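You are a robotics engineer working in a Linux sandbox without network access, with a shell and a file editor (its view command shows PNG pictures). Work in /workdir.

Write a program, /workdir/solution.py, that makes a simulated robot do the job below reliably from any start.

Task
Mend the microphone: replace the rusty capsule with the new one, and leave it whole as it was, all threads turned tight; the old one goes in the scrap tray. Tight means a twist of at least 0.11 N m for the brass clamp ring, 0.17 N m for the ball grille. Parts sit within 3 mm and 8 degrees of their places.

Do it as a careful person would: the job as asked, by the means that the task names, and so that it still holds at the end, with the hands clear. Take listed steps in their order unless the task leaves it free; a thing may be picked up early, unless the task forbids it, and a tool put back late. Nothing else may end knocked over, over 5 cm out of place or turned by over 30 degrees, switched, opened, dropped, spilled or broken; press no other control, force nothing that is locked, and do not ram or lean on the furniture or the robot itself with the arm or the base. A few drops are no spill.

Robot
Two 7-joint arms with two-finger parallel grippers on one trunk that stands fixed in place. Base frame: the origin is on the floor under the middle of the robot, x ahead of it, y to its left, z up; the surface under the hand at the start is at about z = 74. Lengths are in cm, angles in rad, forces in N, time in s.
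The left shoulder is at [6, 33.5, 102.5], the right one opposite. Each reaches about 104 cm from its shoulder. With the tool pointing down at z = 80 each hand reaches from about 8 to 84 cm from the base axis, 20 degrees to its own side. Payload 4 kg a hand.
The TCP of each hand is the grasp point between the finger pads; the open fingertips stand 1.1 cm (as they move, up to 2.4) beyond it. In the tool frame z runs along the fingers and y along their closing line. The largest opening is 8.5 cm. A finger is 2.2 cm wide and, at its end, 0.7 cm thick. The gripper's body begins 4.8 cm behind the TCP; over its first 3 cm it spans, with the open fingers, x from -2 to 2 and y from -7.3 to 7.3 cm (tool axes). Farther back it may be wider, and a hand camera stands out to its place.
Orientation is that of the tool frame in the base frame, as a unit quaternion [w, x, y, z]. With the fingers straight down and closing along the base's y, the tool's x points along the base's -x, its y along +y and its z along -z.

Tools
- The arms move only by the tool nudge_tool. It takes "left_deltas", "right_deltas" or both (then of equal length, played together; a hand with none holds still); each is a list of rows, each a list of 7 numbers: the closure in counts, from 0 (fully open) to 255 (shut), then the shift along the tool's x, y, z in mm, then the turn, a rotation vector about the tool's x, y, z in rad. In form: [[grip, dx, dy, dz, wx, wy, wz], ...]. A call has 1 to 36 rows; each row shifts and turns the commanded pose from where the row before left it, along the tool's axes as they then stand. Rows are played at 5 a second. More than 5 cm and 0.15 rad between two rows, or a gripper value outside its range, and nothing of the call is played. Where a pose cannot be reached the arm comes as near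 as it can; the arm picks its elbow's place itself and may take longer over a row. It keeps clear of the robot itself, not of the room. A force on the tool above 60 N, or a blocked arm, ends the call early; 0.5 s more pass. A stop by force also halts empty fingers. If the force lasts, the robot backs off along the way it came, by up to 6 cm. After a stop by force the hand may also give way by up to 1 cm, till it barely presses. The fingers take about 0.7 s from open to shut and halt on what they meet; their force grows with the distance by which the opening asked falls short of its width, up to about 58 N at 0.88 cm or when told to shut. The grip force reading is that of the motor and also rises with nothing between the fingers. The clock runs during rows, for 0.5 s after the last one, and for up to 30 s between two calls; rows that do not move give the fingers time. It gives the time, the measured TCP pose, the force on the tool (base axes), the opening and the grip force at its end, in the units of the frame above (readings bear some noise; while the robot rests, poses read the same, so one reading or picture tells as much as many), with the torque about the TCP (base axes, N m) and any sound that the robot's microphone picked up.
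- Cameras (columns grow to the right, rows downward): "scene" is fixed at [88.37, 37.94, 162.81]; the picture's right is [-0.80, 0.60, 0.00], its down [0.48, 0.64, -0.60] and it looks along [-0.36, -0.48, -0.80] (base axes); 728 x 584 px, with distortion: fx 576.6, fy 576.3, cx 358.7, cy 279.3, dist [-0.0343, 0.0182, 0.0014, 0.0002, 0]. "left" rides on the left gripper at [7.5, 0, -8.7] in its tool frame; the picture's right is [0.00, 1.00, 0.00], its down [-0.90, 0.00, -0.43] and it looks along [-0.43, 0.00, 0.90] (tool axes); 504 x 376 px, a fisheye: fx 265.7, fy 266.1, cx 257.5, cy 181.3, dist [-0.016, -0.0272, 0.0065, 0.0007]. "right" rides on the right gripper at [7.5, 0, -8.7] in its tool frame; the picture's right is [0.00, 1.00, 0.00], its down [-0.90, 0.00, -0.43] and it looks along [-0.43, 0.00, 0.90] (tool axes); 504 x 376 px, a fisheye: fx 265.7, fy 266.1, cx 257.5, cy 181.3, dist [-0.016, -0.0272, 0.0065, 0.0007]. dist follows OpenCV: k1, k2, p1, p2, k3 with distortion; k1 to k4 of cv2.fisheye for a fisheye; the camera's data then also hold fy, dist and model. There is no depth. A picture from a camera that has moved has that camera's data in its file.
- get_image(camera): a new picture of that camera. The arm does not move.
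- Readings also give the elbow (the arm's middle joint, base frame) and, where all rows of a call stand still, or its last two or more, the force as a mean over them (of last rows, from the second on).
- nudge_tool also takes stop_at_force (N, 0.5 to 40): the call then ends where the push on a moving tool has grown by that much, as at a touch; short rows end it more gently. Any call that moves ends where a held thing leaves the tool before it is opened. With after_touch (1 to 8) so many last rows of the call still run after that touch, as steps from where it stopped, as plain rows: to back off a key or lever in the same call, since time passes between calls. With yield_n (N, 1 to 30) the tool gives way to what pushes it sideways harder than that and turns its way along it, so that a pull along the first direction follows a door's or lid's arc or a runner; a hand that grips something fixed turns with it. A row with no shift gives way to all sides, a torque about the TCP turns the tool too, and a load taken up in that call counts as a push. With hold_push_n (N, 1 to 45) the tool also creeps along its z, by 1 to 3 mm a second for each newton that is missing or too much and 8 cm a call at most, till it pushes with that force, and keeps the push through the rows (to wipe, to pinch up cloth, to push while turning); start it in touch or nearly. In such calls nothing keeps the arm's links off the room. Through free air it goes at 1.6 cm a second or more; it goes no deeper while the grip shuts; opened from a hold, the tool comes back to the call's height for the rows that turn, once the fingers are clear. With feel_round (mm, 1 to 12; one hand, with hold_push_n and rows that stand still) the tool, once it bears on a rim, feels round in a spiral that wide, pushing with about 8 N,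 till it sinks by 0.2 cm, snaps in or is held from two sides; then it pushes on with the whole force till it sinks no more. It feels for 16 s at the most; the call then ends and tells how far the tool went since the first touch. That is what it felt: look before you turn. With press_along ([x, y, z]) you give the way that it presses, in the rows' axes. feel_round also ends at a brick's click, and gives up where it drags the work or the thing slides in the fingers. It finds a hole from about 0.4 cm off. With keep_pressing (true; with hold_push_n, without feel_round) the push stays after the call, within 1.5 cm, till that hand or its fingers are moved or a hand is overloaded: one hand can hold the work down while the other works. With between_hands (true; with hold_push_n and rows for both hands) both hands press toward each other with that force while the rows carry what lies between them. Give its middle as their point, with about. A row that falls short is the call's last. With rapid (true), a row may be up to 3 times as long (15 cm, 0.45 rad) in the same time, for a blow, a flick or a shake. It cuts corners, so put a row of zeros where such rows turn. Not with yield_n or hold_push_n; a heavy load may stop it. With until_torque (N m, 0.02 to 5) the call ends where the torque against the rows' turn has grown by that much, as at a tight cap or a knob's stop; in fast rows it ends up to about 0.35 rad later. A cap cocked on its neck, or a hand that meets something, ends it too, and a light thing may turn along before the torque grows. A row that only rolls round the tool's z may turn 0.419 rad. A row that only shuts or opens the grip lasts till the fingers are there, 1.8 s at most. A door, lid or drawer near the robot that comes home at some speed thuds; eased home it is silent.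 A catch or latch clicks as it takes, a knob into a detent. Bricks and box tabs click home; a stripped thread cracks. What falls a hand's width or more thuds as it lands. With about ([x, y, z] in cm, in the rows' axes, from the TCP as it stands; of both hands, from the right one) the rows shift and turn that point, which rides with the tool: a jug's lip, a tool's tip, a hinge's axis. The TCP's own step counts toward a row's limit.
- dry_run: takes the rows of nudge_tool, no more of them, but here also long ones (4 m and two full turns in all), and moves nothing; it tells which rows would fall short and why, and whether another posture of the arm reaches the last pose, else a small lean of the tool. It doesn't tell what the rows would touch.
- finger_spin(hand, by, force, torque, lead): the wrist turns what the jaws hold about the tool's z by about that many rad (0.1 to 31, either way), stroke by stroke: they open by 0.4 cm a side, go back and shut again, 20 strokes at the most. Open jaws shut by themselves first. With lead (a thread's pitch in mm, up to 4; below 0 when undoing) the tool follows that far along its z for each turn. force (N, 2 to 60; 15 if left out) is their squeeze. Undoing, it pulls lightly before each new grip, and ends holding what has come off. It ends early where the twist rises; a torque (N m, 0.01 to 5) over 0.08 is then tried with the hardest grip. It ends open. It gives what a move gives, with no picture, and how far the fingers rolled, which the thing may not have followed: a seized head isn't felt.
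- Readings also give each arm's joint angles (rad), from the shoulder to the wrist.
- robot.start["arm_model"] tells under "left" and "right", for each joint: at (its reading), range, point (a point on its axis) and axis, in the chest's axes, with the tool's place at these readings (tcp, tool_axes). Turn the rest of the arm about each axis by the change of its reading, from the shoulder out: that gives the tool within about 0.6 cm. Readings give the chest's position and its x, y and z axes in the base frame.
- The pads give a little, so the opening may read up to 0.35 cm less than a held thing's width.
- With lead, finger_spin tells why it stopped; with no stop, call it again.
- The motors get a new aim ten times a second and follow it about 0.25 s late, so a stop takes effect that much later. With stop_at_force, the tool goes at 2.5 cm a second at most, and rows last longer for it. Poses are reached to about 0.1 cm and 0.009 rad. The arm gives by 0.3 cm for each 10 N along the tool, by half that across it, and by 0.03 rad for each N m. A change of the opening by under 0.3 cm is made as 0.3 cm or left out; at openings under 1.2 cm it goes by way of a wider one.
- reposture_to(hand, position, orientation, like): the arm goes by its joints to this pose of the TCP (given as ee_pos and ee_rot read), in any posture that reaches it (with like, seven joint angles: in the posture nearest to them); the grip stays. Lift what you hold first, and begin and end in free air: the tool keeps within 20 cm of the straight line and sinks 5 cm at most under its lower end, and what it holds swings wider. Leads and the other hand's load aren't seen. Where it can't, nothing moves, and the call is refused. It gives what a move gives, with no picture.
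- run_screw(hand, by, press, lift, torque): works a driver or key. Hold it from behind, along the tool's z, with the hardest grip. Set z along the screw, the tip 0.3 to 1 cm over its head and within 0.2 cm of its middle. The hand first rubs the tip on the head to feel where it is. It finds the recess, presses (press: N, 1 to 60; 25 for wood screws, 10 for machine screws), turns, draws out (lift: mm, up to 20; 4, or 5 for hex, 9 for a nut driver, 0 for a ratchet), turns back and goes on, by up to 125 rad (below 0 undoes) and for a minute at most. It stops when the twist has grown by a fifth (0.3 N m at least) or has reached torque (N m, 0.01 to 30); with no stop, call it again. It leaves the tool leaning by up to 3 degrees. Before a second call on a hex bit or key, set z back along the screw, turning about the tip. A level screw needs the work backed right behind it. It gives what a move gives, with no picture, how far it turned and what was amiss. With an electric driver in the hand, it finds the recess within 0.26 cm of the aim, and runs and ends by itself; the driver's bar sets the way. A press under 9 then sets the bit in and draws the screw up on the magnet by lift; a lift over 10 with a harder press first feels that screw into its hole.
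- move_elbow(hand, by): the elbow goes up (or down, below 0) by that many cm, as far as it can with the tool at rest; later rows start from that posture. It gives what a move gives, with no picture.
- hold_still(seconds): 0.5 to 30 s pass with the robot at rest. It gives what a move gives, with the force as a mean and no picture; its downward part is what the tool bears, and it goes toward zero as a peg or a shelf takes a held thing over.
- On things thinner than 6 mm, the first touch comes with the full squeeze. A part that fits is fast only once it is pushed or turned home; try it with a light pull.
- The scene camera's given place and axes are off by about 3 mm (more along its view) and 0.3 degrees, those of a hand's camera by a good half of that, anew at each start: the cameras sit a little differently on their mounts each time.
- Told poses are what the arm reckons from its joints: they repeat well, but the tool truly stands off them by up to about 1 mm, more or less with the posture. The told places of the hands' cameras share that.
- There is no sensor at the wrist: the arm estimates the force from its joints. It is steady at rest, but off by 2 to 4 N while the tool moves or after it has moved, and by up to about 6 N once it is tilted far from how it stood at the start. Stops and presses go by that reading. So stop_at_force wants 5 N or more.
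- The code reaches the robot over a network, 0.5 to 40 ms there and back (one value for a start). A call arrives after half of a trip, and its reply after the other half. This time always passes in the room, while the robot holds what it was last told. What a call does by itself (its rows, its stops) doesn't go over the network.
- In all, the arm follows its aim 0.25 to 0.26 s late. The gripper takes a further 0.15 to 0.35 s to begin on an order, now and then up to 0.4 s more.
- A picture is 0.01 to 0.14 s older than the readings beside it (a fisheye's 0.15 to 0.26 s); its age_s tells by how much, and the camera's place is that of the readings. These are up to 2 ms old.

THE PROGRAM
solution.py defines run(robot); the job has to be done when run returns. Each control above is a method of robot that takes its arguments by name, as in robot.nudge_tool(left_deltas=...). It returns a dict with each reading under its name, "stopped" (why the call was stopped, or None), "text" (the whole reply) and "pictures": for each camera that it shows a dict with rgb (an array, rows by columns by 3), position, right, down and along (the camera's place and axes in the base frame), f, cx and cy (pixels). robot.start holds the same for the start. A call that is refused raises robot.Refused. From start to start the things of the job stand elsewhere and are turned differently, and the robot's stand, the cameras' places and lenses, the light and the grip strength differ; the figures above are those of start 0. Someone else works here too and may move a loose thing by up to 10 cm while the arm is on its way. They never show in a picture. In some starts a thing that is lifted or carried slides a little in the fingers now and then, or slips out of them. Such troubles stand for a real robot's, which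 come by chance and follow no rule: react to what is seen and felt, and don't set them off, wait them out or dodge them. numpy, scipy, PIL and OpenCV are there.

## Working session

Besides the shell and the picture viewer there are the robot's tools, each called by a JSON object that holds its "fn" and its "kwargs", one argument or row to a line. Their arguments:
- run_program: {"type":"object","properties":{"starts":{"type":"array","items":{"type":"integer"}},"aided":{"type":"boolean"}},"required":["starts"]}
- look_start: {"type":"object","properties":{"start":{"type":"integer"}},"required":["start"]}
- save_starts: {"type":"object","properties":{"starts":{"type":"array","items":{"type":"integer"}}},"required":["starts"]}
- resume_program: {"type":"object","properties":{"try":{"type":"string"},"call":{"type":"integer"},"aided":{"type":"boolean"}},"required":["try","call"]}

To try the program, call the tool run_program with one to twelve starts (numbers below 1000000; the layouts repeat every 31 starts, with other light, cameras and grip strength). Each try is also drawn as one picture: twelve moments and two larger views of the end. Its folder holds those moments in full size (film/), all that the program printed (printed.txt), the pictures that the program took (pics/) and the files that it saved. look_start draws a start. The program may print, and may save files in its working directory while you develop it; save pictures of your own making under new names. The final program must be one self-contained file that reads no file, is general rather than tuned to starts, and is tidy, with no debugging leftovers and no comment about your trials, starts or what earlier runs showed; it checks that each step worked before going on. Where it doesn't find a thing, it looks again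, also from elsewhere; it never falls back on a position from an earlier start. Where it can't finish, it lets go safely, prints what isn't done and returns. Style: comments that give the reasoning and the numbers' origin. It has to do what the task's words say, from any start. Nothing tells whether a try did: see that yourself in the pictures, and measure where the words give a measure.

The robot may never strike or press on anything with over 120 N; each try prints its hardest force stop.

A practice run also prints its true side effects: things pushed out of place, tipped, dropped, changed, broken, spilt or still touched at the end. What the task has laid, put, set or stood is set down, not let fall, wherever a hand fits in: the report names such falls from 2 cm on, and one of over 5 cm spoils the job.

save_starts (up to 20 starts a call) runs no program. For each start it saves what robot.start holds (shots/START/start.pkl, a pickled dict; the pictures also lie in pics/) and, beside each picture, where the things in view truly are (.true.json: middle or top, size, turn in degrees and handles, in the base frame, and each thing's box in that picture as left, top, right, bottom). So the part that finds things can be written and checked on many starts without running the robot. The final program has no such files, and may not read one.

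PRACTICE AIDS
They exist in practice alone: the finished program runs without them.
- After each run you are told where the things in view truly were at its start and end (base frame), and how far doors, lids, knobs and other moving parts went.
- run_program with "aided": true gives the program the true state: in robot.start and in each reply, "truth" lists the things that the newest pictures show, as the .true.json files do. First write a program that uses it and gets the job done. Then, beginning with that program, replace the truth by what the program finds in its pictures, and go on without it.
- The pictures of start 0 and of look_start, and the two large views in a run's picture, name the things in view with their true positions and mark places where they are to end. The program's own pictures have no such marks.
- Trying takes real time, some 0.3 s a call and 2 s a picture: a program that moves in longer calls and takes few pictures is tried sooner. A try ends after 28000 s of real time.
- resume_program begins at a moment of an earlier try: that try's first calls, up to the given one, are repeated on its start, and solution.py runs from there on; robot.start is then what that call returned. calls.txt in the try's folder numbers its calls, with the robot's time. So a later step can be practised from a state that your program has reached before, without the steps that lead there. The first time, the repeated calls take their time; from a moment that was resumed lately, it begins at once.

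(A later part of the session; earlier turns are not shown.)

```bash
cd /workdir && sed -n 1,420p src/d_job.py
```

```text
# --------------------------------------------------------------------------------------- the job

HOLD_Z = 83.3  # the left hand's grip: clear of the stand below and of the right fingers above
HANDLE_WIDTH = 3.17  # at that height
SIDEWAYS = np.array([-np.pi / 2, 0, 0])  # the lean that points the left fingers toward -y
LEFT_REST = Pose([45, 42, 115], np.pi / 2, np.zeros(3))  # clear of the tray and the leaflet
RIGHT_REST = Pose([43, -20, 116], 0.0, np.zeros(3))
# Postures for these poses with the elbow up and the shoulder's joints in the middle of their ranges.
LEFT_JOINTS = [-0.3, 0.2, -0.1, 1.3, 0.0, 1.65, 1.8]
RIGHT_JOINTS = [0.0, 0.3, -0.6, 1.3, 0.2, 1.65, 2.6]
FRONT = -np.pi  # the yaw that puts the right camera in front, away from the leaflet
OVER_LEAFLET = 110.0  # the leaflet stands between robot and microphone, and is 26.5 cm high
OVER_GRILLE = 95.5  # with the TCP here the fingertips clear the whole microphone
CLEAR = 94.5  # the foot of a carried part: 2.7 cm over the opened microphone, since it may slide in the fingers
MEETING = np.array([46.0, -8.0, 115.0])  # where the hands pass a part, with room for the left camera to swing under
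PITCH = 0.09  # of both threads
THREAD = {RING: 12.0, GRILLE: 15.0}  # their free run: a little under two, and two and a half turns
TIGHT = {RING: 0.11, GRILLE: 0.17}  # as the task asks
# The grips for carrying; the capsules are pulled and pushed by friction.
GRIP = {GRILLE: FIRM, FILTER: 0, RING: FIRM, OLD: HARD, NEW: HARD}
# A part on its side is gripped this far from its foot: the grille at its band, a capsule clear of its flange.
WAIST = {GRILLE: 3.25, FILTER: 1.7, OLD: 2.5, NEW: 2.5}
PARKED = GRILLE, FILTER, RING  # in the order in which they come off
SEEN = 0.2  # the least quality of a fit from close by: a blurred thing gets 0.3, the bare table under 0.1


def top(stack):
    return max(part.seat + part.height for part in stack)


class Job:
    def __init__(self, robot):
        self.link = Link(robot)
        self.left, self.right = self.link.arms
        self.camera = np.array([7.5, 0.0, -8.7])  # the right camera's place in the tool's axes
        self.places = {}  # where the things on the table were last seen or left
        self.stack = [NECK, OLD, RING, FILTER, GRILLE]  # what is on the microphone
        self.axis = None  # the microphone's axis, as the right arm reckons places
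        self.held = None  # the part that the right hand carries
        self.way_in = []  # the poses by which the left hand has come to the handle
        self.hold_z = None  # the left hand's height while it holds the handle
        self.left_offset = np.zeros(2)  # what the left arm reckons differently
        self.troubled = False  # whether the last step was broken off
        self.upset = set()  # the parts with which there was trouble; they may have fallen over

    # Looking

    def look(self):
        # The picture's own place is up to 1.5 mm off the TCP's reading, by which the arm is steered.
        picture = self.link.picture("right")
        return View(picture, self.right.place + self.right.axes @ self.camera)

    def travel(self, xy, z=None, yaw=FRONT, jaws=None):
        """Take the right hand up, across at a height that clears everything in front of the leaflet, and down to z."""
        here = self.right.aim.place
        high = CLEAR + self.held.hold if self.held else OVER_GRILLE
        if self.axis is None or here[2] > OVER_LEAFLET - 1:
            high = OVER_LEAFLET
        high = max(high, z or high)
        rise = [Pose(at(here, high)), Pose()] if here[2] < high - 0.3 else []
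        sink = [Pose(at(xy, z))] if z and z < high else []
        self.right.go(*rise, Pose(at(xy, high), yaw, jaws=jaws), *sink)

    def spot(self, view, thing):
        """A thing's fit in a view, or None. From afar, the new capsule is told by its block and its gold top."""
        if thing is NEW and (block := view.find(BLOCK)):
            self.places[BLOCK] = block.place[:2]
            if view.coloured(NEW, at(block.place, IN_BLOCK)) > 0.1:
                return block._replace(place=at(block.place, IN_BLOCK))
        others = [at(xy, TABLE + other.height / 2) for other, xy in self.places.items() if other in PARKED and other is not thing]
        if thing.seat:
            others += [at(self.axis, z) for z in (86.5, 88.5, 90.5)]  # the microphone's head
        return view.find(thing, thing in self.upset, others)

    def lookouts(self, thing):
        """Places from which to look for a thing, the likeliest first; 5 cm short, so the fingers don't hide it."""
        if thing in self.places:
            yield self.places[thing] - (5 * (thing is TRAY), 0), None
        self.release()  # the left arm may hide it
        if fit := self.spot(View(self.link.picture("scene")), thing):
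            yield fit.place[:2], None
        middle = np.array([60.0, 0.0]) if self.axis is None else self.axis
        for offset in ((0, -15), (0, 8), (-2, -35), (8, -20)):
            yield middle + offset, 103

    def posture(self, part, xy):
        """How a part that may have fallen rests, or None. From one side an outline fits two postures, so three looks vote."""
        if xy[0] < self.axis[0] - 13:
            return None  # there the hand would meet the leaflet
        if xy[1] > self.axis[1] - 5:
            self.release()  # it has rolled toward the left arm
        fits = []
        for yaw in (FRONT - np.pi / 2, FRONT + np.pi / 2, FRONT):
            self.travel(xy, TABLE + 10 if self.clearance(part, xy, yaw) > 0 else None, yaw)
            fits.append(list(self.look().rests(part, xy, fallen=True, reach=1.2)))
        best = max(max(zip(*fits), key=lambda same: sum(fit.quality for fit in same)), key=lambda fit: fit.quality)
        return best if best.quality > part.least else None

    def search(self, thing):
        for xy, z in self.lookouts(thing):
            if self.axis is not None:
                xy = np.array([max(xy[0], self.axis[0] - 16), xy[1]])  # keep off the leaflet
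            self.travel(xy, z, jaws=None if self.held else OPEN)
            view = self.look()
            fit = self.spot(view, thing)
            if fit and thing in self.upset and fit.place[2] != IN_BLOCK:
                fit = self.posture(thing, (fit.place + thing.height / 2 * fit.turn[:, 2])[:2])
            if fit:
                self.places[thing] = fit.place[:2]
                return fit, view
        raise Trouble(f"the {thing.name} wasn't found")

    def survey(self):
        """Find stand, block and tray roughly, and bring the right hand over the microphone."""
        for camera in ("scene", "left", "right"):  # the last is the most exact
            view = View(self.link.robot.start["pictures"][camera])
            self.places.update({thing: fit.place[:2] for thing in (STAND, BLOCK, TRAY) if (fit := view.find(thing))})
        if BLOCK in self.places:
            self.places[NEW] = self.places[BLOCK]
        self.left.take_posture(LEFT_REST, LEFT_JOINTS)
        self.right.take_posture(RIGHT_REST, RIGHT_JOINTS)
        if STAND not in self.places:
            self.search(STAND)
        self.travel(self.places[STAND], 100, 0.0)
        self.axis = self.places[STAND]

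    def see_stand(self, view, leeway):
        stand = view.find(STAND)
        if stand is None or length(stand.place[:2] - self.axis) > leeway:
            self.axis = self.places[STAND] = (stand or self.search(STAND)[0]).place[:2]
            raise Trouble("the microphone isn't where it was")
        return stand

    def see_head(self, view, xy):
        head = self.stack[-1]
        fit = view.fit(head.shape, at(xy, head.seat), reach=0.7)
        if fit.quality < SEEN:
            raise Trouble(f"the {head.name} wasn't seen on the microphone")
        return fit.place[:2]

    def calibrate(self):
        """Two looks from opposite sides: their mean is the axis, half their difference the camera's error.

        The camera's error in height shows in the size of the stand's foot.
        """
        views, feet = [], []
        for yaw in (0.0, FRONT):
            self.travel(self.axis, 94.5, yaw, jaws=OPEN)
            views.append(self.look())
            feet.append(views[-1].fit(STAND.shape, self.see_stand(views[-1], 2.0).place, lift=True).place)
            self.axis = np.mean(feet, 0)[:2]
        lower = np.mean(feet, 0)[2] - TABLE
        for view in views:
            view.eye -= lower * UP
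        first, second = (self.see_head(view, foot) for view, foot in zip(views, feet))
        self.axis = self.places[STAND] = (first + second) / 2
        self.camera += self.right.axes.T @ at(self.axis - second, -lower)

    # Holding the handle

    def beside(self, gap, z=HOLD_Z, lean=SIDEWAYS):
        return Pose(at(self.axis + self.left_offset + (0, gap), z), np.pi / 2, lean)

    def steady(self):
        """Grip the handle from the left, while the right camera watches that it stays where and as it is."""
        if self.hold_z:
            return
        left = self.left
        self.calibrate()
        # The camera's mount reaches 5.3 cm down, so the hand stays higher till that has passed the tray.
        for leg in ([self.beside(20, 110, SIDEWAYS / 2), self.beside(12, 96)], [self.beside(5, HOLD_Z + 1.5)]):
            self.way_in += leg
            left.go(*leg)
            self.see_stand(self.look(), 1.0)
        left.go(self.beside(0), Pose(jaws=HANDLE_WIDTH + 0.6), step=2)
        if not left.squeeze(HANDLE_WIDTH, HARD):
            raise Trouble("the left hand missed the handle")
        self.link.strength = float(left.reading("finger_force"))
        upright = self.axis
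        self.axis = self.see_head(self.look(), upright)
        for _ in range(2):
            if length(self.axis - upright) > 0.12:
                # The grip has tipped the handle; the head follows the hand about one to one.
                left.play(Pose(left.aim.place + at(upright - self.axis, 0), lean=SIDEWAYS))
                self.axis = self.see_head(self.look(), upright)
        self.left_offset = left.place[:2] - (self.axis + upright) / 2
        self.hold_z = left.place[2]

    def press_handle(self, force):
        """Press the handle into its stand; held sideways, the left hand gives by 0.055 cm a newton."""
        self.left.play(Pose(at(self.left.aim.place, self.hold_z - 0.055 * force), lean=self.left.aim.lean))

    def release(self):
        left = self.left
        if self.hold_z:
            self.press_handle(0)
        self.hold_z = None
        if self.way_in:
            left.go(Pose(jaws=OPEN))
            left.go(*self.way_in[::-1], LEFT_REST)
        self.way_in = []

    # Parts on the table

    def grip(self, part, force=None, arm=None, width=None):
        if not any((arm or self.right).squeeze(width or part.width, force or GRIP[part], give) for give in part.gives):
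            raise Trouble(f"the {part.name} wasn't gripped")

    def check_held(self):
        if not self.right.holds():
            raise Trouble(f"the {self.held.name} has left the fingers")

    def free_spot(self, view, aisle):
        """The nearest place to the right of the microphone with room for the open hand, and that much more along y."""
        def far(xy):
            return np.linalg.norm(PLAN - xy, axis=2)

        bare = cv2.morphologyEx((view.plan(view.table) > 0.5).astype(np.uint8), cv2.MORPH_CLOSE, np.ones((3, 3), np.uint8))
        room = cv2.distanceTransform(bare, cv2.DIST_L2, 5) * CELL
        # The open hand is 7.3 cm wide to each side, the grille 2.6 cm; the camera stands out by 10 cm.
        nearest = np.min([far(xy + (0, y)) for xy in self.places.values() for y in (-aisle, 0, aisle)], 0)
        crowd = np.maximum(0, 10.5 - nearest) + np.maximum(0, 5.5 - room)
        stretch = far(self.right.shoulder[:2])
        cost = far(self.axis) + 8 * crowd + np.maximum(0, stretch - 62)
        cost[(room < 3.5) | (far(self.axis) < 15) | (stretch > 69) | (PLAN[..., 0] < self.axis[0] - 6 + aisle / 2)
             | (PLAN[..., 1] > self.axis[1] - 6)] = np.inf
        if not np.isfinite(cost.min()):
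            raise Trouble("there is no free place on the table")
        return PLAN[np.unravel_index(cost.argmin(), cost.shape)]

    def touch_down(self, pose):
        """Lower the carried part till it meets something, and let go. It may have slid by 2.4 cm, or lie 1.2 cm flatter."""
        arm, part = self.right, self.held
        arm.go(pose._replace(place=pose.place + 8 * UP), pose._replace(place=pose.place + 2.8 * UP))
        self.check_held()
        for force in (5, 7):  # the force reading wanders by up to 4 N, so an early touch is tried again
            touched = arm.play(pose._replace(place=pose.place - 2.2 * UP), step=0.35, stop_at_force=force)
            self.check_held()
            if arm.place[2] < pose.place[2] + 0.4:
                break
        if not touched or arm.place[2] > pose.place[2] + 2.4:
            raise Trouble(f"the {part.name} found no floor")
        arm.play(Pose(jaws=min(OPEN, arm.span[1] + 1.3)))
        self.held = None

    def set_down(self, place):
        part = self.held
        lean = self.right.lean_for(place + (part.hold + 2) * UP)
        self.touch_down(Pose(place + rot(lean) @ (part.hold * UP), lean=lean))
        self.places[part] = place[:2]

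    def park(self, yaw=FRONT, aisle=0):
        self.travel(self.axis + (-3, -18))
        self.check_held()
        spot = self.free_spot(self.look(), aisle)
        self.right.go(Pose(at(spot, self.right.aim.place[2]), yaw))
        self.set_down(at(spot, TABLE))

    def clearance(self, part, xy, yaw):
        """The room left by the open hand's links (6 cm to each side) and its camera, over a part at this yaw."""
        out, across = axes_of(Pose(yaw=yaw, lean=np.zeros(3))).T[:2, :2]
        links, camera = xy + np.outer(np.linspace(-6, 6, 13), across), xy + 8.5 * out
        rooms = [np.linalg.norm(links - place, axis=1).min() - 1.5 - thing.width / 2
                 for thing, place in self.places.items() if thing not in (part, BLOCK, STAND, TRAY)]
        rooms += [np.linalg.norm(links - self.axis, axis=1).min() - 6, length(camera - self.axis) - 6]
        return min(*rooms, min(*links[:, 0], camera[0]) - (self.axis[0] - 13.5))  # the leaflet's face, at the links' height

    def descend(self, part, *poses, force=10):
        if self.right.play(*poses, step=0.5, stop_at_force=force):
            raise Trouble(f"the fingers met something at the {part.name}")

    def lift(self, part, width=None):
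        self.grip(part, width=width)
        self.held = part
        del self.places[part]
        self.right.go(self.right.raised(3), step=1.5)
        self.check_held()

    def pick_standing(self, part, place):
        arm = self.right
        rooms = {i: min(1.0, self.clearance(part, place[:2], FRONT + i * np.pi / 6)) for i in (0, 1, -1, 2, -2, 3, -3)}
        first = max(rooms, key=rooms.get)
        self.travel(place, place[2] + part.hold + 4, FRONT + first * np.pi / 6)
        view = self.look()
        fit = view.fit(part.shape, place)
        if fit.quality < SEEN or view.coloured(part, fit.place) < 0.15:
            raise Trouble(f"the {part.name} isn't where it was")
        tcp = fit.place + part.hold * UP
        self.descend(part, Pose(at(tcp, arm.aim.place[2]), jaws=part.width + 2), Pose(tcp))
        # Two grips at right angles put the part on the tool's axis.
        second = next((i for i in (first + 3, first - 3) if rooms.get(i, 0) > 0.3), None)
        if second is not None:
            arm.squeeze(part.width, min(LIGHT, GRIP[part]), part.gives[0] / 2)
            arm.play(Pose(jaws=part.width + 1.2), Pose(yaw=FRONT + second * np.pi / 6))
        self.lift(part)

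    def astride(self, part, xy, yaw, lean, width):
        """The pose with the open jaws round a lying part, and the lowest corner of a finger 0.25 cm over the table."""
        x, y, z = np.abs(axes_of(Pose(yaw=yaw, lean=lean))[2])
        behind = 2.4 + (0.25 + 1.1 * x + (width / 2 + 1.7) * y - part.width / 2) / z
        return Pose(at(xy, TABLE + part.width / 2) + rot(lean) @ (behind * UP), yaw, lean, min(OPEN, width + 2))

    def pick_lying(self, part, fit):
        """Grip a part across its axis or, where it has rolled against something, by its ends."""
        arm, axis = self.right, fit.turn[:, 2]
        along = unit(axis[:2])
        extent = part.shape[0] @ fit.turn[:2].T @ along
        lean = arm.lean_for(fit.place + 2 * UP)
        options = []
        for quarter in range(-7, 4):
            yaw, across = np.arctan2(along[1], along[0]) + quarter * np.pi / 2, quarter % 2 == 0
            width = part.width if across else np.ptp(extent)
            xy = fit.place[:2] + (WAIST[part] * axis[:2] if across else (extent.min() + width / 2) * along)
            pose = self.astride(part, xy, yaw, lean, width)
            tips = xy + np.outer((-1, 1), (width / 2 + 1.35) * axes_of(pose)[:2, 1])
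            room = min(np.linalg.norm(tips - place, axis=1).min() - thing.width / 2 - 1.1
                       for thing, place in self.places.items() if thing is not part)
            if arm.yaw_at(-ROLL_END) < yaw < arm.yaw_at(ROLL_END):
                merit = min(room, 0.8) + 0.3 * across + 0.1 * min(self.clearance(part, xy, yaw), 1) - pose.place[2]
                options.append((merit, pose, width, across))
        _, pose, width, across = max(options, key=lambda option: option[0])
        self.travel(pose.place, TABLE + 10, pose.yaw, pose.jaws)
        self.descend(part, pose)
        self.lift(part, width)
        return across and length(lean) < 0.15

    def fetch(self, part):
        """Pick a part up; one that is to go on the microphone has to be upright for that."""
        fit, view = self.search(part)
        for other in PARKED:
            if other in self.places and other is not part and (seen := self.spot(view, other)):
                self.places[other] = seen.place[:2]
        axis = fit.turn[:, 2]
        if abs(axis[2]) > 0.99:
            self.pick_standing(part, at(fit.place, min(fit.place[2], fit.place[2] + part.height * axis[2])))
            right_it = self.turn_over
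        elif self.pick_lying(part, fit):
            right_it = self.stand_up
        else:
            right_it = self.clear_away
        if part is not OLD and axis[2] < 0.99:
            right_it(part, axis)
            raise Trouble(f"the {part.name} had fallen over")

    def stand_up(self, part, axis):
        """Lay the carried part down with its top toward +y, grip it again leaning that way, and lean back.

        The hand can lean by 0.5 rad toward its camera and by 1.15 rad away from it before either nears the table.
        """
        def leaning(angle, height):
            lean = np.array([angle, 0.0, 0.0])
            return Pose(at(spot, TABLE + height) + rot(lean) @ (behind * UP), lean=lean)

        arm = self.right
        self.park(FRONT + np.pi / 2 * np.sign(axis @ arm.axes[:, 0]), aisle=8)
        spot = self.places[part]
        behind = (2.9 - part.width / 2) / np.cos(0.5)  # from the waist to the TCP; the fingertips' corner then clears the table
        arm.go(arm.raised(7), Pose(yaw=FRONT + np.pi / 2, jaws=part.width + 2.5), leaning(-0.5, 8))
        self.descend(part, leaning(-0.5, part.width / 2))
        self.lift(part)
        tilt = np.arccos(axis[2])
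        if tilt > 2.4:
            tilt -= 1.4  # too far for one go; let go half way, it would topple back and roll off, so it goes on its side
        self.touch_down(leaning(min(tilt - 0.5, 1.15), WAIST[part]))
        self.places[part] = spot
        arm.go(arm.raised(7))

    def turn_over(self, part):
        """The left hand takes the carried part from the side, rolls it by half a turn and hands it back."""
        arm, left = self.right, self.left
        tcp = MEETING + (part.hold - part.height / 2) * UP
        self.release()
        self.travel(tcp, tcp[2])
        self.check_held()
        # The left fingertips reach only 0.8 cm past the part's middle, so a right finger has room between them.
        self.way_in = [Pose(MEETING + (0, 12, 0), lean=SIDEWAYS)]
        left.go(*self.way_in, Pose(jaws=part.width + 2))
        left.go(Pose(MEETING + (0, 1.6, 0), lean=SIDEWAYS), step=2)
        self.grip(part, arm=left)
        arm.play(Pose(jaws=part.width + 1))
        arm.go(arm.raised(5.5))
        left.go(Pose(yaw=left.aim.yaw + np.pi))
        arm.go(Pose(tcp), step=1)
        self.grip(part)
        self.release()

    # Taking apart

    def straddle(self, part, yaw):
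        self.travel(self.axis, yaw=yaw, jaws=part.width + 2)
        self.descend(part, Pose(at(self.axis, part.seat + part.hold)), force=12)

    def unscrew(self, part):
        arm, left = self.right, self.left
        self.press_handle(8)
        self.straddle(part, arm.yaw_at(-ROLL_END + 0.2))
        z = part.seat + part.hold
        for stroke in range(7):
            self.grip(part, FIRM if stroke < 4 else HARD)
            gap, end = arm.place[2] - left.place[2], arm.yaw_at(ROLL_END)
            rise = PITCH * (end - arm.aim.yaw) / (2 * np.pi)
            # At the top of its thread a part blocks unless it is drawn up, so each stroke draws it by 1.5 mm,
            # and the first is preceded by a pull, in case it has dropped back there.
            turn = [Pose(at(self.axis, z + 0.15), arm.aim.yaw + 0.25), Pose(at(self.axis, z + rise + 0.15), end)]
            z += rise
            for poses in [turn] if stroke else [[], turn]:
                arm.play(*poses, Pose(at(self.axis, z + 0.6)))
                if arm.place[2] - left.place[2] - gap > 0.35:  # on its thread, the hands part by 0.2 cm at most
                    return
            arm.go(Pose(at(self.axis, z)), Pose(jaws=part.width + 1.2), Pose(yaw=arm.yaw_at(-ROLL_END)))
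        raise Trouble(f"the {part.name} doesn't come off")

    def pull(self, part):
        """Pull the hands apart in steps of about 5 N; True once the capsule follows freely."""
        arm, left = self.right, self.left
        self.grip(part)
        start, z, rest = arm.aim, arm.place[2], arm.force[2]
        self.link.sounds = ""
        for _ in range(9):
            self.link.play({arm: arm.path([arm.raised(0.25)], 0.126), left: left.path([left.raised(-0.25)], 0.126)})
```

```bash
cd /workdir && sed -n 420,680p src/d_job.py
```

```text
            self.link.play({arm: arm.path([arm.raised(0.25)], 0.126), left: left.path([left.raised(-0.25)], 0.126)})
            if free := "pop" in self.link.sounds or (arm.place[2] - z > 0.6 and rest - arm.force[2] < 5):
                break
        else:
            arm.play(start, Pose(jaws=part.width + 2))
        self.press_handle(0)
        return free

    def unplug(self, part):
        arm = self.right
        self.straddle(part, FRONT)
        if self.pull(part):
            return
        # Stretched far out, the shoulder has only 12 N to spare for a pull. A lean of 0.55 rad draws the
        # wrist in by 16 cm; the TCP then stands a little higher and nearer, so that the pads meet the capsule.
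        out = unit(at(self.axis - arm.shoulder[:2], 0))
        slanted = Pose(at(self.axis, OVER_GRILLE) - 0.4 * out, FRONT + np.arctan2(out[1], out[0]), 0.55 * np.cross(out, UP))
        arm.go(Pose(at(self.axis, OVER_GRILLE)), slanted)
        self.descend(part, arm.raised(part.seat + part.hold + 0.25 - OVER_GRILLE), force=12)
        if not self.pull(part):
            raise Trouble(f"the {part.name} doesn't come out")
        arm.play(arm.raised(2), step=0.5)

    def take_off(self, part):
        arm = self.right
        self.steady()
        if part in TIGHT:
            self.unscrew(part)
        elif part is FILTER:
            self.press_handle(10)
            self.straddle(part, FRONT)
            self.grip(part, LIGHT)
        else:
            self.unplug(part)
        over = max(top(self.stack[:-1]) + 1.2 + part.hold, arm.aim.place[2])
        limit = 30 if part is FILTER else 15  # the foam may cling to the capsule with up to 20 N
        if arm.play(Pose(at(self.axis, over)), step=0.5, stop_at_force=limit) and arm.holds():
            raise Trouble(f"the {part.name} is still fast")
        self.held = self.stack.pop()
        self.check_held()

    def remove(self, part):
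        if part in self.stack:
            self.take_off(part)
            self.park()

    def in_tray(self):
        """Whether something inside the tray's walls isn't red; standing or lying, the capsule fills a disc 2 cm wide."""
        tray, view = self.search(TRAY)
        inside = (np.abs((PLAN - tray.place[:2]) @ tray.turn[:2, :2]) < (5.8, 3.8)).all(2)
        return share(inside & (view.plan(view.colours["red"], TRAY_FLOOR + 1) < 0.5), 1.0).max() > 0.5

    def find_tray(self):
        """Look for the tray, then again from nearer, till two looks agree."""
        for _ in range(3):
            tray, _ = self.search(TRAY)
            self.travel(tray.place[:2] - (3, 0), 88)
            near = self.look().find(TRAY)
            if near and length(near.place - tray.place) < 1.5:
                return near
        raise Trouble("the scrap tray doesn't stay in one place")

    def scrap(self, part):
        if part in self.stack:
            self.take_off(part)
        self.release()  # the tray lies under the left arm
        if not self.held:
            if self.in_tray():
                return
            self.fetch(part)
        self.set_down(at(self.find_tray().place, TRAY_FLOOR))
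        if not self.in_tray():
            raise Trouble(f"the {part.name} isn't in the tray")

    # Putting together

    def sag(self):
        """How far the carried part has slid down in the fingers; to the hand's camera, that looks like a shift toward it."""
        arm, part = self.right, self.held
        if part is FILTER:
            return 0.4  # squashed foam has no fixed outline, so it just gets some leeway
        foot = arm.place + part.hold * arm.axes[:, 2]
        toward, across, _ = (self.look().fit(part.shape, foot, rot(arm.aim.lean), 1.4).place - foot) @ arm.axes
        if not -1.0 < toward < 1.4 or abs(across) > 0.45:
            raise Trouble(f"the {part.name} is askew in the fingers")
        beside, _, behind = np.abs(self.camera)
        return max(0.0, toward / (beside - toward) * (behind + part.hold - part.height / 2))

    def lower_on(self, part, yaw):
        """Lower the carried part along the axis till it bears on its thread or seat, up to 0.3 cm over its place."""
        def sinks(xy, force):
            low = min(home, arm.place[2]) - 0.6
            arm.play(Pose(at(xy, (arm.place[2] + low) / 2)), Pose(at(xy, low)), step=0.3, stop_at_force=force)
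            self.check_held()
            return arm.place[2] < home + sag + 0.6

        arm, home = self.right, part.seat + part.hold
        self.travel(self.axis, yaw=yaw)
        self.check_held()
        sag = self.sag()
        arm.go(Pose(at(self.axis, top(self.stack) + part.hold + sag + 0.7)), step=1.5)
        # The squashed filter springs back as it goes over the capsule, and that is felt as a touch.
        down = sinks(self.axis, 6) or (part is FILTER and sinks(self.axis, 10))
        if not down:
            # The spiral leaves the commanded pose up to 0.8 cm off; the touch after it sets that right.
            arm.play(Pose(), Pose(), hold_push_n=10, feel_round=4)
            down = sinks(arm.place, 6)
        if not down or arm.opening < part.width - 0.25:
            raise Trouble(f"the {part.name} doesn't go down")
        self.stack.append(part)
        self.held = None

    def push_home(self):
        """Press in steps of about 5 N till the capsule snaps in; that takes up to 45 N."""
        arm = self.right
        start, rest = arm.aim.place, arm.force[2]
        for _ in range(12):
            if "snap" in self.link.sounds or arm.force[2] - rest > 45:
                break
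            arm.play(arm.raised(-0.3), step=0.15)
        arm.play(Pose(start), Pose(jaws=NEW.width + 2))
        return "snap" in self.link.sounds

    def plug_in(self):
        self.link.sounds = ""
        self.lower_on(NEW, self.right.aim.yaw)
        if self.push_home():
            return
        # A weak grip slides down the capsule; the shut fingertips can push on its top instead.
        z = top([NEW]) + 2.4
        self.right.go(Pose(at(self.axis, z + 1.5)), Pose(jaws=0))
        self.right.play(Pose(at(self.axis, z - 0.5)), step=0.3, stop_at_force=6)
        if not self.push_home():
            raise Trouble("the new capsule doesn't snap in")

    def screw_on(self, part):
        arm, left = self.right, self.left
        self.lower_on(part, 0.0)
        z = part.seat + part.hold + 0.25
        arm.go(Pose(jaws=part.width + 1.2), Pose(at(self.axis, z)))  # so that it settles square, in case it has slid
        # Over the last half rad the twist grows to twice what is asked. Then the thread blocks, and what is
        # left of a stroke may turn the handle in the left hand; so the last strokes are short.
        short = 0.15
        turned, twist, stopped = 0.0, 0.0, False
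        while turned < THREAD[part] + 3 * np.pi:
            self.grip(part, LIGHT if part is GRILLE else FIRM)
            # While the arm moves, its torque reading wanders by up to 0.25 N m, so a stop proves nothing,
            # and a short stroke follows it.
            free = 0 if stopped else THREAD[part] - turned
            start = arm.aim.yaw
            end = max(arm.yaw_at(-ROLL_END), start - max(free, short))
            sink = PITCH * (start - end) / (2 * np.pi)
            stopped = arm.play(Pose(at(self.axis, z - 0.12)), Pose(at(self.axis, z - 0.12 - sink), end),
                               **(dict(until_torque=0.45) if free > short else dict(roll=0.05)))
            turned += start - arm.aim.yaw
            z -= PITCH * (start - arm.aim.yaw) / (2 * np.pi)
            # At rest, the twist is what both arms lose as the jaws open. That is good to 0.05 N m, so it
            # takes two strokes whose mean is 0.07 N m more than is asked.
            loaded = arm.twist - left.twist
            arm.play(Pose(jaws=part.width + 1.2))
            before, twist = twist, (loaded - arm.twist + left.twist) / 2
            if (before + twist) / 2 > TIGHT[part] + 0.07:
                if turned < THREAD[part] - np.pi:
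                    raise Trouble(f"the {part.name} has jammed after {turned:.1f} rad")
                return print(f"The {part.name} is tight: {max(before, twist):.2f} N m after {turned:.1f} rad.")
            if arm.aim.yaw - arm.yaw_at(-ROLL_END) < 3 * short:
                back = min(arm.yaw_at(ROLL_END), arm.aim.yaw + max(0, THREAD[part] - turned) + 2.5)
                arm.go(Pose(at(self.axis, z), back))
        raise Trouble(f"the {part.name} doesn't get tight")

    def mount(self, part):
        self.steady()
        self.remove(part)  # after a failed try it comes off again, for a fresh grip on the table
        self.fetch(part)
        if not self.hold_z:
            raise Trouble(f"the left hand had to make way for the {part.name}")
        if part in TIGHT:
            self.screw_on(part)
        elif part is FILTER:
            self.lower_on(part, self.right.aim.yaw)
            self.right.play(Pose(jaws=part.width + 2))
            self.travel(self.axis, yaw=self.right.aim.yaw)
            view = self.look()
            if view.coloured(part, at(self.axis, part.seat)) < 0.7:
                self.held = self.stack.pop()
                raise Trouble(f"the {part.name} hasn't stayed on")
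        else:
            self.plug_in()

    def inspect(self):
        """Let go of the handle, and see that the microphone stands by itself."""
        self.travel(self.axis, jaws=OPEN)
        self.release()
        view = self.look()
        self.see_head(view, self.see_stand(view, 1.0).place)

    # The whole

    def recover(self, keep):
        """Get the right hand clear and, but for the part to keep, empty; find out what has become of a lost part."""
        arm, part = self.right, self.held
        self.link.call("hold_still", seconds=1.5)  # while a part slides, the grip reads slack
        if not self.hold_z:
            self.release()
        if part and arm.holds():
            return None if part is keep else self.park()
        self.held = None
        arm.play(Pose(jaws=min(OPEN, arm.opening + 2)))
        if self.hold_z:
            self.press_handle(0)  # a pull may have lifted it
        if self.axis is not None:
            self.travel(arm.aim.place, yaw=arm.aim.yaw)
        if part:
            self.places[part] = arm.aim.place[:2]
            if self.hold_z and length(self.places[part] - self.axis) < 10:  # the arm takes that far to stop
                self.straddle(part, FRONT)
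                if arm.squeeze(part.width, LIGHT if part is FILTER else FIRM, part.gives[0]):
                    self.stack.append(part)
                arm.play(Pose(jaws=part.width + 2))

    def attempt(self, step, *parts):
        for _ in range(8):
            try:
                if self.troubled:
                    self.recover(keep=OLD if step == self.scrap else None)
                self.troubled = False
                step(*parts)
                return True
            except Trouble as trouble:
                self.troubled = True
                self.upset.update(parts)
                print(f"Trouble: {trouble}.")
        return False

    def leave(self):
        self.release()
        if self.axis is not None:
            self.travel(self.axis + (0, -10), 103, jaws=OPEN)

    def run(self):
        steps = [("finding the microphone", self.survey)]
        steps += [(f"taking off the {part.name}", self.remove, part) for part in PARKED]
        steps += [("putting the rusty capsule in the tray", self.scrap, OLD)]
        steps += [(f"fitting the {part.name}", self.mount, part) for part in (NEW, RING, FILTER, GRILLE)]
        steps += [("leaving the microphone in its stand", self.inspect)]
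        undone, blocked = [], False
        for name, step, *parts in steps:
            if blocked or not self.attempt(step, *parts):
                undone.append(name)
                # Once the rusty capsule is out, the microphone can be put together wherever that has ended.
                blocked = blocked or step != self.scrap or OLD in self.stack
        if not self.attempt(self.leave):
            undone.append("taking the hands clear")
        print(f"Not done: {', '.join(undone)}." if undone else "The microphone is mended.")


def run(robot):
    Job(robot).run()
```

```bash
cd /workdir && diff src_v5/d_job.py src/d_job.py; diff src_v5/c_arm.py src/c_arm.py; diff src_v5/a_head.py src/a_head.py; cat mk.sh; cat dev/flie.py; cat dev/letgo.py; cat dev/log.py
```

```text
22a23
> PARKED = GRILLE, FILTER, RING  # in the order in which they come off
69c70,73
<         return view.find(thing, thing in self.upset)
---
>         others = [at(xy, TABLE + other.height / 2) for other, xy in self.places.items() if other in PARKED and other is not thing]
>         if thing.seat:
>             others += [at(self.axis, z) for z in (86.5, 88.5, 90.5)]  # the microphone's head
>         return view.find(thing, thing in self.upset, others)
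81a86,98
>     def posture(self, part, xy):
>         """How a part that may have fallen rests, or None. From one side an outline fits two postures, so three looks vote."""
>         if xy[0] < self.axis[0] - 13:
>             return None  # there the hand would meet the leaflet
>         if xy[1] > self.axis[1] - 5:
>             self.release()  # it has rolled toward the left arm
>         fits = []
>         for yaw in (FRONT - np.pi / 2, FRONT + np.pi / 2, FRONT):
>             self.travel(xy, TABLE + 10 if self.clearance(part, xy, yaw) > 0 else None, yaw)
>             fits.append(list(self.look().rests(part, xy, fallen=True, reach=1.2)))
>         best = max(max(zip(*fits), key=lambda same: sum(fit.quality for fit in same)), key=lambda fit: fit.quality)
>         return best if best.quality > part.least else None
> 
88c105,108
<             if fit := self.spot(view, thing):
---
>             fit = self.spot(view, thing)
>             if fit and thing in self.upset and fit.place[2] != IN_BLOCK:
>                 fit = self.posture(thing, (fit.place + thing.height / 2 * fit.turn[:, 2])[:2])
>             if fit:
185,188c205,206
<     def grip(self, part, force=None, arm=None):
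<         # Foam gives way and the fingers follow it, but only as far as needed: squashed flat, it catches on the capsule.
<         gives = (0.25, 0.55, 0.85) if part is FILTER else (0,)
<         if not any((arm or self.right).squeeze(part.width - give, force or GRIP[part]) for give in gives):
---
>     def grip(self, part, force=None, arm=None, width=None):
>         if not any((arm or self.right).squeeze(width or part.width, force or GRIP[part], give) for give in part.gives):
192c210
<         if not self.right.holds(self.held.width):
---
>         if not self.right.holds():
207c225
<         cost[(room < 3.5) | (far(self.axis) < 15) | (stretch > 69) | (PLAN[..., 0] < self.axis[0] - 6)
---
>         cost[(room < 3.5) | (far(self.axis) < 15) | (stretch > 69) | (PLAN[..., 0] < self.axis[0] - 6 + aisle / 2)
225c243
<         arm.play(Pose(jaws=part.width + 1.6))
---
>         arm.play(Pose(jaws=min(OPEN, arm.span[1] + 1.3)))
254,255c272,273
<     def lift(self, part):
<         self.grip(part)
---
>     def lift(self, part, width=None):
>         self.grip(part, width=width)
275c293
<             arm.squeeze(part.width, min(LIGHT, GRIP[part]))
---
>             arm.squeeze(part.width, min(LIGHT, GRIP[part]), part.gives[0] / 2)
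278a297,302
>     def astride(self, part, xy, yaw, lean, width):
>         """The pose with the open jaws round a lying part, and the lowest corner of a finger 0.25 cm over the table."""
>         x, y, z = np.abs(axes_of(Pose(yaw=yaw, lean=lean))[2])
>         behind = 2.4 + (0.25 + 1.1 * x + (width / 2 + 1.7) * y - part.width / 2) / z
>         return Pose(at(xy, TABLE + part.width / 2) + rot(lean) @ (behind * UP), yaw, lean, min(OPEN, width + 2))
> 
280c304
<         """Grip a part across its axis, with the fingertips 0.25 cm over the table."""
---
>         """Grip a part across its axis or, where it has rolled against something, by its ends."""
282,295c306,325
<         xy = (fit.place + WAIST[part] * axis)[:2]
<         least = arm.yaw_at(-ROLL_END)
<         yaws = np.arange(least + (np.arctan2(axis[1], axis[0]) - least) % np.pi, arm.yaw_at(ROLL_END), np.pi)
<         self.travel(xy, TABLE + 10, max(yaws, key=lambda yaw: self.clearance(part, xy, yaw)), jaws=part.width + 2)
<         self.descend(part, Pose(at(xy, TABLE + 2.65)))
<         self.lift(part)
< 
<     def posture(self, part, xy):
<         """How a fallen part rests. From one side an outline fits two postures, so three looks vote."""
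<         fits = []
<         for yaw in (FRONT - np.pi / 2, FRONT + np.pi / 2, FRONT):
<             self.travel(xy, TABLE + 10 if self.clearance(part, xy, yaw) > 0 else None, yaw)
<             fits.append(list(self.look().rests(part, xy, fallen=True)))
<         return max(max(zip(*fits), key=lambda same: sum(fit.quality for fit in same)), key=lambda fit: fit.quality)
---
>         along = unit(axis[:2])
>         extent = part.shape[0] @ fit.turn[:2].T @ along
>         lean = arm.lean_for(fit.place + 2 * UP)
>         options = []
>         for quarter in range(-7, 4):
>             yaw, across = np.arctan2(along[1], along[0]) + quarter * np.pi / 2, quarter % 2 == 0
>             width = part.width if across else np.ptp(extent)
>             xy = fit.place[:2] + (WAIST[part] * axis[:2] if across else (extent.min() + width / 2) * along)
>             pose = self.astride(part, xy, yaw, lean, width)
>             tips = xy + np.outer((-1, 1), (width / 2 + 1.35) * axes_of(pose)[:2, 1])
>             room = min(np.linalg.norm(tips - place, axis=1).min() - thing.width / 2 - 1.1
>                        for thing, place in self.places.items() if thing is not part)
>             if arm.yaw_at(-ROLL_END) < yaw < arm.yaw_at(ROLL_END):
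>                 merit = min(room, 0.8) + 0.3 * across + 0.1 * min(self.clearance(part, xy, yaw), 1) - pose.place[2]
>                 options.append((merit, pose, width, across))
>         _, pose, width, across = max(options, key=lambda option: option[0])
>         self.travel(pose.place, TABLE + 10, pose.yaw, pose.jaws)
>         self.descend(part, pose)
>         self.lift(part, width)
>         return across and length(lean) < 0.15
300,301c330,331
<         for other in set(self.places) & {GRILLE, FILTER, RING} - {part}:
<             if seen := view.find(other):
---
>         for other in PARKED:
>             if other in self.places and other is not part and (seen := self.spot(view, other)):
303,306d332
<         if fit.place[1] > self.axis[1] - 5:
<             self.release()  # it has rolled toward the left arm
<         if part in self.upset and fit.place[2] != IN_BLOCK:
<             fit = self.posture(part, (fit.place + part.height / 2 * fit.turn[:, 2])[:2])
309a336,338
>             right_it = self.turn_over
>         elif self.pick_lying(part, fit):
>             right_it = self.stand_up
311,318c340,343
<             self.pick_lying(part, fit)
<         if part is OLD or axis[2] > 0.99:
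<             return
<         if axis[2] < -0.99:
<             self.turn_over(part)
<         else:
<             self.stand_up(part, axis)
<         raise Trouble(f"the {part.name} had fallen over, and has been set upright")
---
>             right_it = self.clear_away
>         if part is not OLD and axis[2] < 0.99:
>             right_it(part, axis)
>             raise Trouble(f"the {part.name} had fallen over")
336c361,364
<         self.touch_down(leaning(min(np.arccos(axis[2]) - 0.5, 1.15), WAIST[part]))
---
>         tilt = np.arccos(axis[2])
>         if tilt > 2.4:
>             tilt -= 1.4  # too far for one go; let go half way, it would topple back and roll off, so it goes on its side
>         self.touch_down(leaning(min(tilt - 0.5, 1.15), WAIST[part]))
428c456
<         if arm.play(Pose(at(self.axis, over)), step=0.5, stop_at_force=limit) and arm.holds(part.width):
---
>         if arm.play(Pose(at(self.axis, over)), step=0.5, stop_at_force=limit) and arm.holds():
596c624
<         if part and arm.holds(part.width):
---
>         if part and arm.holds():
606c634
<             if self.hold_z and length(self.places[part] - self.axis) < 2:
---
>             if self.hold_z and length(self.places[part] - self.axis) < 10:  # the arm takes that far to stop
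608c636
<                 if arm.squeeze(part.width, FIRM):
---
>                 if arm.squeeze(part.width, LIGHT if part is FILTER else FIRM, part.gives[0]):
633c661
<         steps += [(f"taking off the {part.name}", self.remove, part) for part in (GRILLE, FILTER, RING)]
---
>         steps += [(f"taking off the {part.name}", self.remove, part) for part in PARKED]
65a66
>         self.span = 0.0, 0.0  # the openings that go with the last grip
147,150c148,151
<     def squeeze(self, width, force):
<         """The grip begins 0.2 cm under a thing's width and has its whole strength 0.75 cm further on."""
<         self.play(Pose(jaws=max(0, width - 0.2 - 0.75 * force / self.link.strength)))
<         if not force:
---
>     def squeeze(self, width, force, give=0.0):
>         """The grip begins 0.2 cm under a thing's width, less what foam gives, and has its whole strength 0.75 cm further on."""
>         self.play(Pose(jaws=max(0, width - give - 0.2 - 0.75 * force / self.link.strength)))
>         if give:
152,157c153,154
<         return self.holds(width)
< 
<     def holds(self, width):
<         """Empty jaws read under 0.5 N and a rigid thing over 15; foam gives way, with about 5 N a cm."""
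<         force = self.reading("finger_force")
<         return force > 0.75 and -(0.3 if force > 15 else 1.3) < self.opening - width < 0.3
---
>         self.span = width - (1.3 if give else 0.3), width + 0.3
>         return self.holds()
158a156,158
>     def holds(self):
>         """Whether the jaws still have what they last shut on; empty, they read under 0.5 N, and foam gives 5 N a cm."""
>         return self.reading("finger_force") > 0.75 and self.span[0] < self.opening < self.span[1]
65c65
<                "steel", 5.15, 0.24, seat=86.8, hold=3.3, tilts=(80, 105, 130, 155, 180))
---
>                "mesh", 5.15, 0.25, seat=86.8, hold=3.3, tilts=(80, 105, 130, 155, 180))
70c70
< NEW = Thing("new capsule", CAPSULE, "blue", 1.96, 0.15, seat=87.5, hold=3.85, tilts=(95,))
---
> NEW = Thing("new capsule", CAPSULE, "trim", 1.96, 0.2, seat=87.5, hold=3.85, tilts=(95,))
73c73
<              "steel", 3.76, 0.33, seat=86.2)
---
>              None, 3.76, None, seat=86.2)
#!/bin/bash
# mk.sh [extra dev files]: builds solution.py from src/
cat src/[a-z]_*.py "$@" > solution.py; python3 -m py_compile solution.py
_once={GRILLE:[(80,200),(130,10),(180,0)],NEW:[(95,-90)],FILTER:[(90,90),(180,0)],RING:[(180,0)]}
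def posture(self,part,xy,_p=Job.posture):
    _p(self,part,xy)
    t,a=_once[part].pop(0) if _once[part] else (0,0)
    return Fit(at(xy,76 if t else 74),rot(np.radians(a)*UP)@rot([0,np.radians(t),0]),.9)
Job.posture=posture
_ji=Job.__init__
def ji(s,r): _ji(s,r); s.upset={GRILLE,NEW,FILTER,RING}
Job.__init__=ji
_sp=Job.spot
Job.spot=lambda s,v,t: Fit(at(s.places[t],74),np.eye(3),.9) if t is NEW else _sp(s,v,t)
_sq=Arm.squeeze
Arm.squeeze=lambda s,w,f: _sq(s,w,f) or s.side=='left'

# ---- dev experiment: each part is let go once, somewhere on its way to the microphone
_DROPPED = set(); _travel = Job.travel; _RNG = []
def _droptravel(self, xy, z=None, yaw=FRONT, jaws=None):
    part, arm = self.held, self.right
    if not part or part in _DROPPED or _sys._getframe(1).f_code.co_name != 'lower_on': return _travel(self, xy, z, yaw, jaws)
    if not _RNG: _RNG.append(np.random.default_rng(int(abs(self.link.robot.start['right_ee_pos'][0]) * 100)))
    _DROPPED.add(part); high = CLEAR + part.hold
    poses = arm.path([Pose(at(arm.aim.place, high)), Pose(), Pose(at(xy, high), yaw)])
    way = np.cumsum([length(b.place - a.place) for a, b in zip([arm.aim] + poses, poses)])
    k = int(np.searchsorted(way, _RNG[0].uniform(0.1, 0.9) * way[-1]))
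    poses = poses[:k] + [p._replace(jaws=part.width + 0.5) for p in poses[k:k + 2]]
    self.link.play({arm: poses})
    _print(f'LET GO {part.name} at {(arm.place - at(self.axis, TABLE)).round(0)}')
    raise Trouble(f'the {part.name} was let go')
Job.travel = _droptravel
def _allsteps(self):
    self.attempt(self.survey)
    for part in PARKED: self.attempt(self.remove, part)
    self.attempt(self.scrap, OLD)
    for part in (NEW, RING, FILTER, GRILLE): _print('MOUNTED', part.name, self.attempt(self.mount, part))
    self.attempt(self.inspect); self.attempt(self.leave)
Job.run = _allsteps


# ---- dev logging (not part of the solution)
import time as _time, pickle as _pickle, traceback as _tb, sys as _sys
_LOG = open('log.txt', 'w')
def _w(s): _LOG.write(s + '\n'); _LOG.flush()
def _where():
    f, names = _sys._getframe(2), []
    while f:
        if isinstance(f.f_locals.get('self'), Job) and not f.f_code.co_name.startswith(('<', '_')) and f.f_code.co_name not in ('run', 'attempt', 'look'):
            p = f.f_locals.get('part')
            names.append(f.f_code.co_name + (':' + p.name.split()[-1] if p else ''))
        f = f.f_back
    return '/'.join(names[::-1])
def _truth(r):
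    S = {'ball grille': 'G', 'black pop filter': 'F', 'brass clamp ring': 'R', 'rusty capsule': 'O', 'new capsule': 'N', 'microphone handle': 'H', 'service stand': 'S', 'capsule block': 'B', 'scrap tray': 'T', 'microphone leaflet': 'L'}
    out = []
    for t in r.get('truth', []):
        if 'centre' in t:
            x = f"{S.get(t['name'], t['name'])}{t['centre']}y{t['yaw']:.0f}t{t['tilt']}".replace(' ', '')
            if _SEEN.get(t['name']) != x: out.append(x)
            _SEEN[t['name']] = x
    return ' '.join(out)
_SEEN = {}
_N = [0]; _J = []; _LAST = [[]]
_call, _picture, _fit = Link.call, Link.picture, View.fit
def _logcall(self, control, **a):
    _t = _time.time(); _call(self, control, **a); r = self.now; _N[0] += 1
    s = f"#{_N[0]} t={r['clock']:.1f} ({_time.time()-_t:.0f}) {_where()}"
    for side in ('right', 'left'):
        if side + '_deltas' in a or (side == 'right' and control != 'nudge_tool'):
            s += f" {side[0].upper()} p={r[side+'_ee_pos']} j7={r[side+'_joint angles'][6]:.2f} f={r[side+'_contact_force']} tz={r[side+'_torque'][2]} w={r[side+'_opening']} ff={r[side+'_finger_force']}".replace(', ', ',')
    if 'left_deltas' not in a: s += f" Lz={r['left_ee_pos'][2]} Lfz={r['left_contact_force'][2]} Ltz={r['left_torque'][2]}"
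    if r['stopped']: s += ' STOP ' + r['stopped'][:200]
    for l in r['text'].split('\n'):
        if not l.startswith(('left', 'right', 'chest', 'clock', 'stopped')): s += ' {' + l[:150] + '}'
    t = _truth(r)
    if t: s += ' TRUTH ' + t
    _w(s); _J.append((_N[0], _where(), r['left_joint angles'], r['right_joint angles']))
    return r
def _logpic(self, camera):
    old = self.now['right_ee_pos']; self.now = {k: v for k, v in self.now.items() if k != 'truth'}
    p = _picture(self, camera); r = self.now; _N[0] += 1
    _w(f"#{_N[0]} PIC {camera} {_where()} {_truth(r)}" + (f" tcp={r['right_ee_pos']}" if r['right_ee_pos'] != old else ''))
    _pickle.dump({'pic': p, 'now': {k: v for k, v in self.now.items() if k not in ('pictures', 'arm_model')}, 'truth': r.get('truth'), 'where': _where(), 'camera': _JOB[0].camera.copy()}, open(f'p{_N[0]:03d}.pkl', 'wb'))
    return p
def _logfit(self, solid, xy, *a, **k):
    out = _fit(self, solid, xy, *a, **k)
    if _sys._getframe(1).f_code.co_name not in ('find', 'rests'): _w(f"     fit {_sys._getframe(1).f_code.co_name} {np.round(xy,2)} -> {np.round(out[0],2)} q={out[2]:.2f}")
    return out
_find = View.find
def _logfind(self, thing, *a, **k):
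    out = _find(self, thing, *a, **k)
    _w(f"     find {thing.name} " + (f"{np.round(out[0],2)} q={out[2]:.2f} {_ta(out)}" if out else 'none'))
    return out
def _ta(f): return f"tilt {np.degrees(np.arccos(np.clip(f.turn[2,2],-1,1))):.0f} az {np.degrees(np.arctan2(f.turn[1,2],f.turn[0,2])):.0f}" if f.turn[2,2]<.99 else ''
_posture = Job.posture
def _logposture(self, part, xy):
    out = _posture(self, part, xy); _w(f"     POSTURE {part.name} at {np.round(xy,1)} " + (f"{np.round(out[0],2)} q={out[2]:.2f} {_ta(out)}" if out else 'none')); return out
Job.posture = _logposture
View.find = _logfind
Link.call, Link.picture, View.fit = _logcall, _logpic, _logfit
_print = print
def print(*a):
    _print(*a); _w('PRINT ' + ' '.join(map(str, a)))
    if str(a[0]).startswith('Trouble') and _JOB:
        _JOB[0].link.picture('scene'); _JOB[0].link.picture('right'); _JOB[0].link.picture('left')
_JOB = []; _init = Job.__init__
def _jobinit(self, robot): _init(self, robot); _JOB.append(self)
Job.__init__ = _jobinit
_cal = Job.calibrate
def _logcal(self): _cal(self); _w(f'     calibrated axis {self.axis.round(2)} camera {self.camera.round(2)}')
Job.calibrate = _logcal
_THINGS = dict(GRILLE=GRILLE, FILTER=FILTER, RING=RING, OLD=OLD, NEW=NEW, NECK=NECK, STAND=STAND, BLOCK=BLOCK, TRAY=TRAY)
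_NAME = {v: k for k, v in _THINGS.items()}
def _lit(v):
    if isinstance(v, Thing): return _NAME[v]
    if isinstance(v, Pose): return 'Pose(' + ','.join(map(_lit, v)) + ')'
    if isinstance(v, np.ndarray): return f'np.array({v.round(5).tolist()})'
    if isinstance(v, dict): return '{' + ','.join(f'{_lit(k)}:{_lit(x)}' for k, x in v.items()) + '}'
    if isinstance(v, (list, tuple)): return '[' + ','.join(map(_lit, v)) + ']'
    if isinstance(v, (np.floating, float)): return repr(float(v))
    if isinstance(v, np.bool_): return repr(bool(v))
    return repr(v)
_attempt = Job.attempt; _STEP = [0]; _RESUME = {}
def _logattempt(self, step, *a):
    _STEP[0] += 1
    if _RESUME:
        if _STEP[0] < _RESUME['step']: return True
        if _STEP[0] == _RESUME['step']:
            self.__dict__.update(_RESUME['job']); self.link.strength = _RESUME['strength']; _N[0] = _RESUME['call']
            self.left.aim, self.right.aim = _RESUME['aims']
            if _RESUME.get('sync'): self.left.correct(1.0); self.right.correct(1.0)
            if 'experiment' in globals(): experiment(self); raise SystemExit
    job = {k: v for k, v in self.__dict__.items() if k not in ('link', 'left', 'right')}
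    with open('states.txt', 'a') as f:
        f.write('_RESUME = ' + _lit(dict(call=_N[0], step=_STEP[0], job=job, strength=self.link.strength, aims=[self.left.aim, self.right.aim])) + '\n')
    return _attempt(self, step, *a)
Job.attempt = _logattempt
_run = run
def run(robot):
    t0, c0 = _time.time(), _time.process_time()
    _w('start ' + _truth(robot.start))
    try: _run(robot)
    except SystemExit: pass
    except Exception: print(_tb.format_exc()[-900:])
    for c in ('scene', 'right', 'left'):
        r = robot.get_image(camera=c); _w(f'end {c} ' + _truth(r))
        _pickle.dump({'pic': r['pictures'][c], 'truth': r.get('truth')}, open(f'end_{c}.pkl', 'wb'))
    _pickle.dump({'J': _J, 'model': robot.start.get('arm_model')}, open('joints.pk', 'wb'))
    print(f'real {_time.time()-t0:.0f} s, cpu {_time.process_time()-c0:.0f} s')
```

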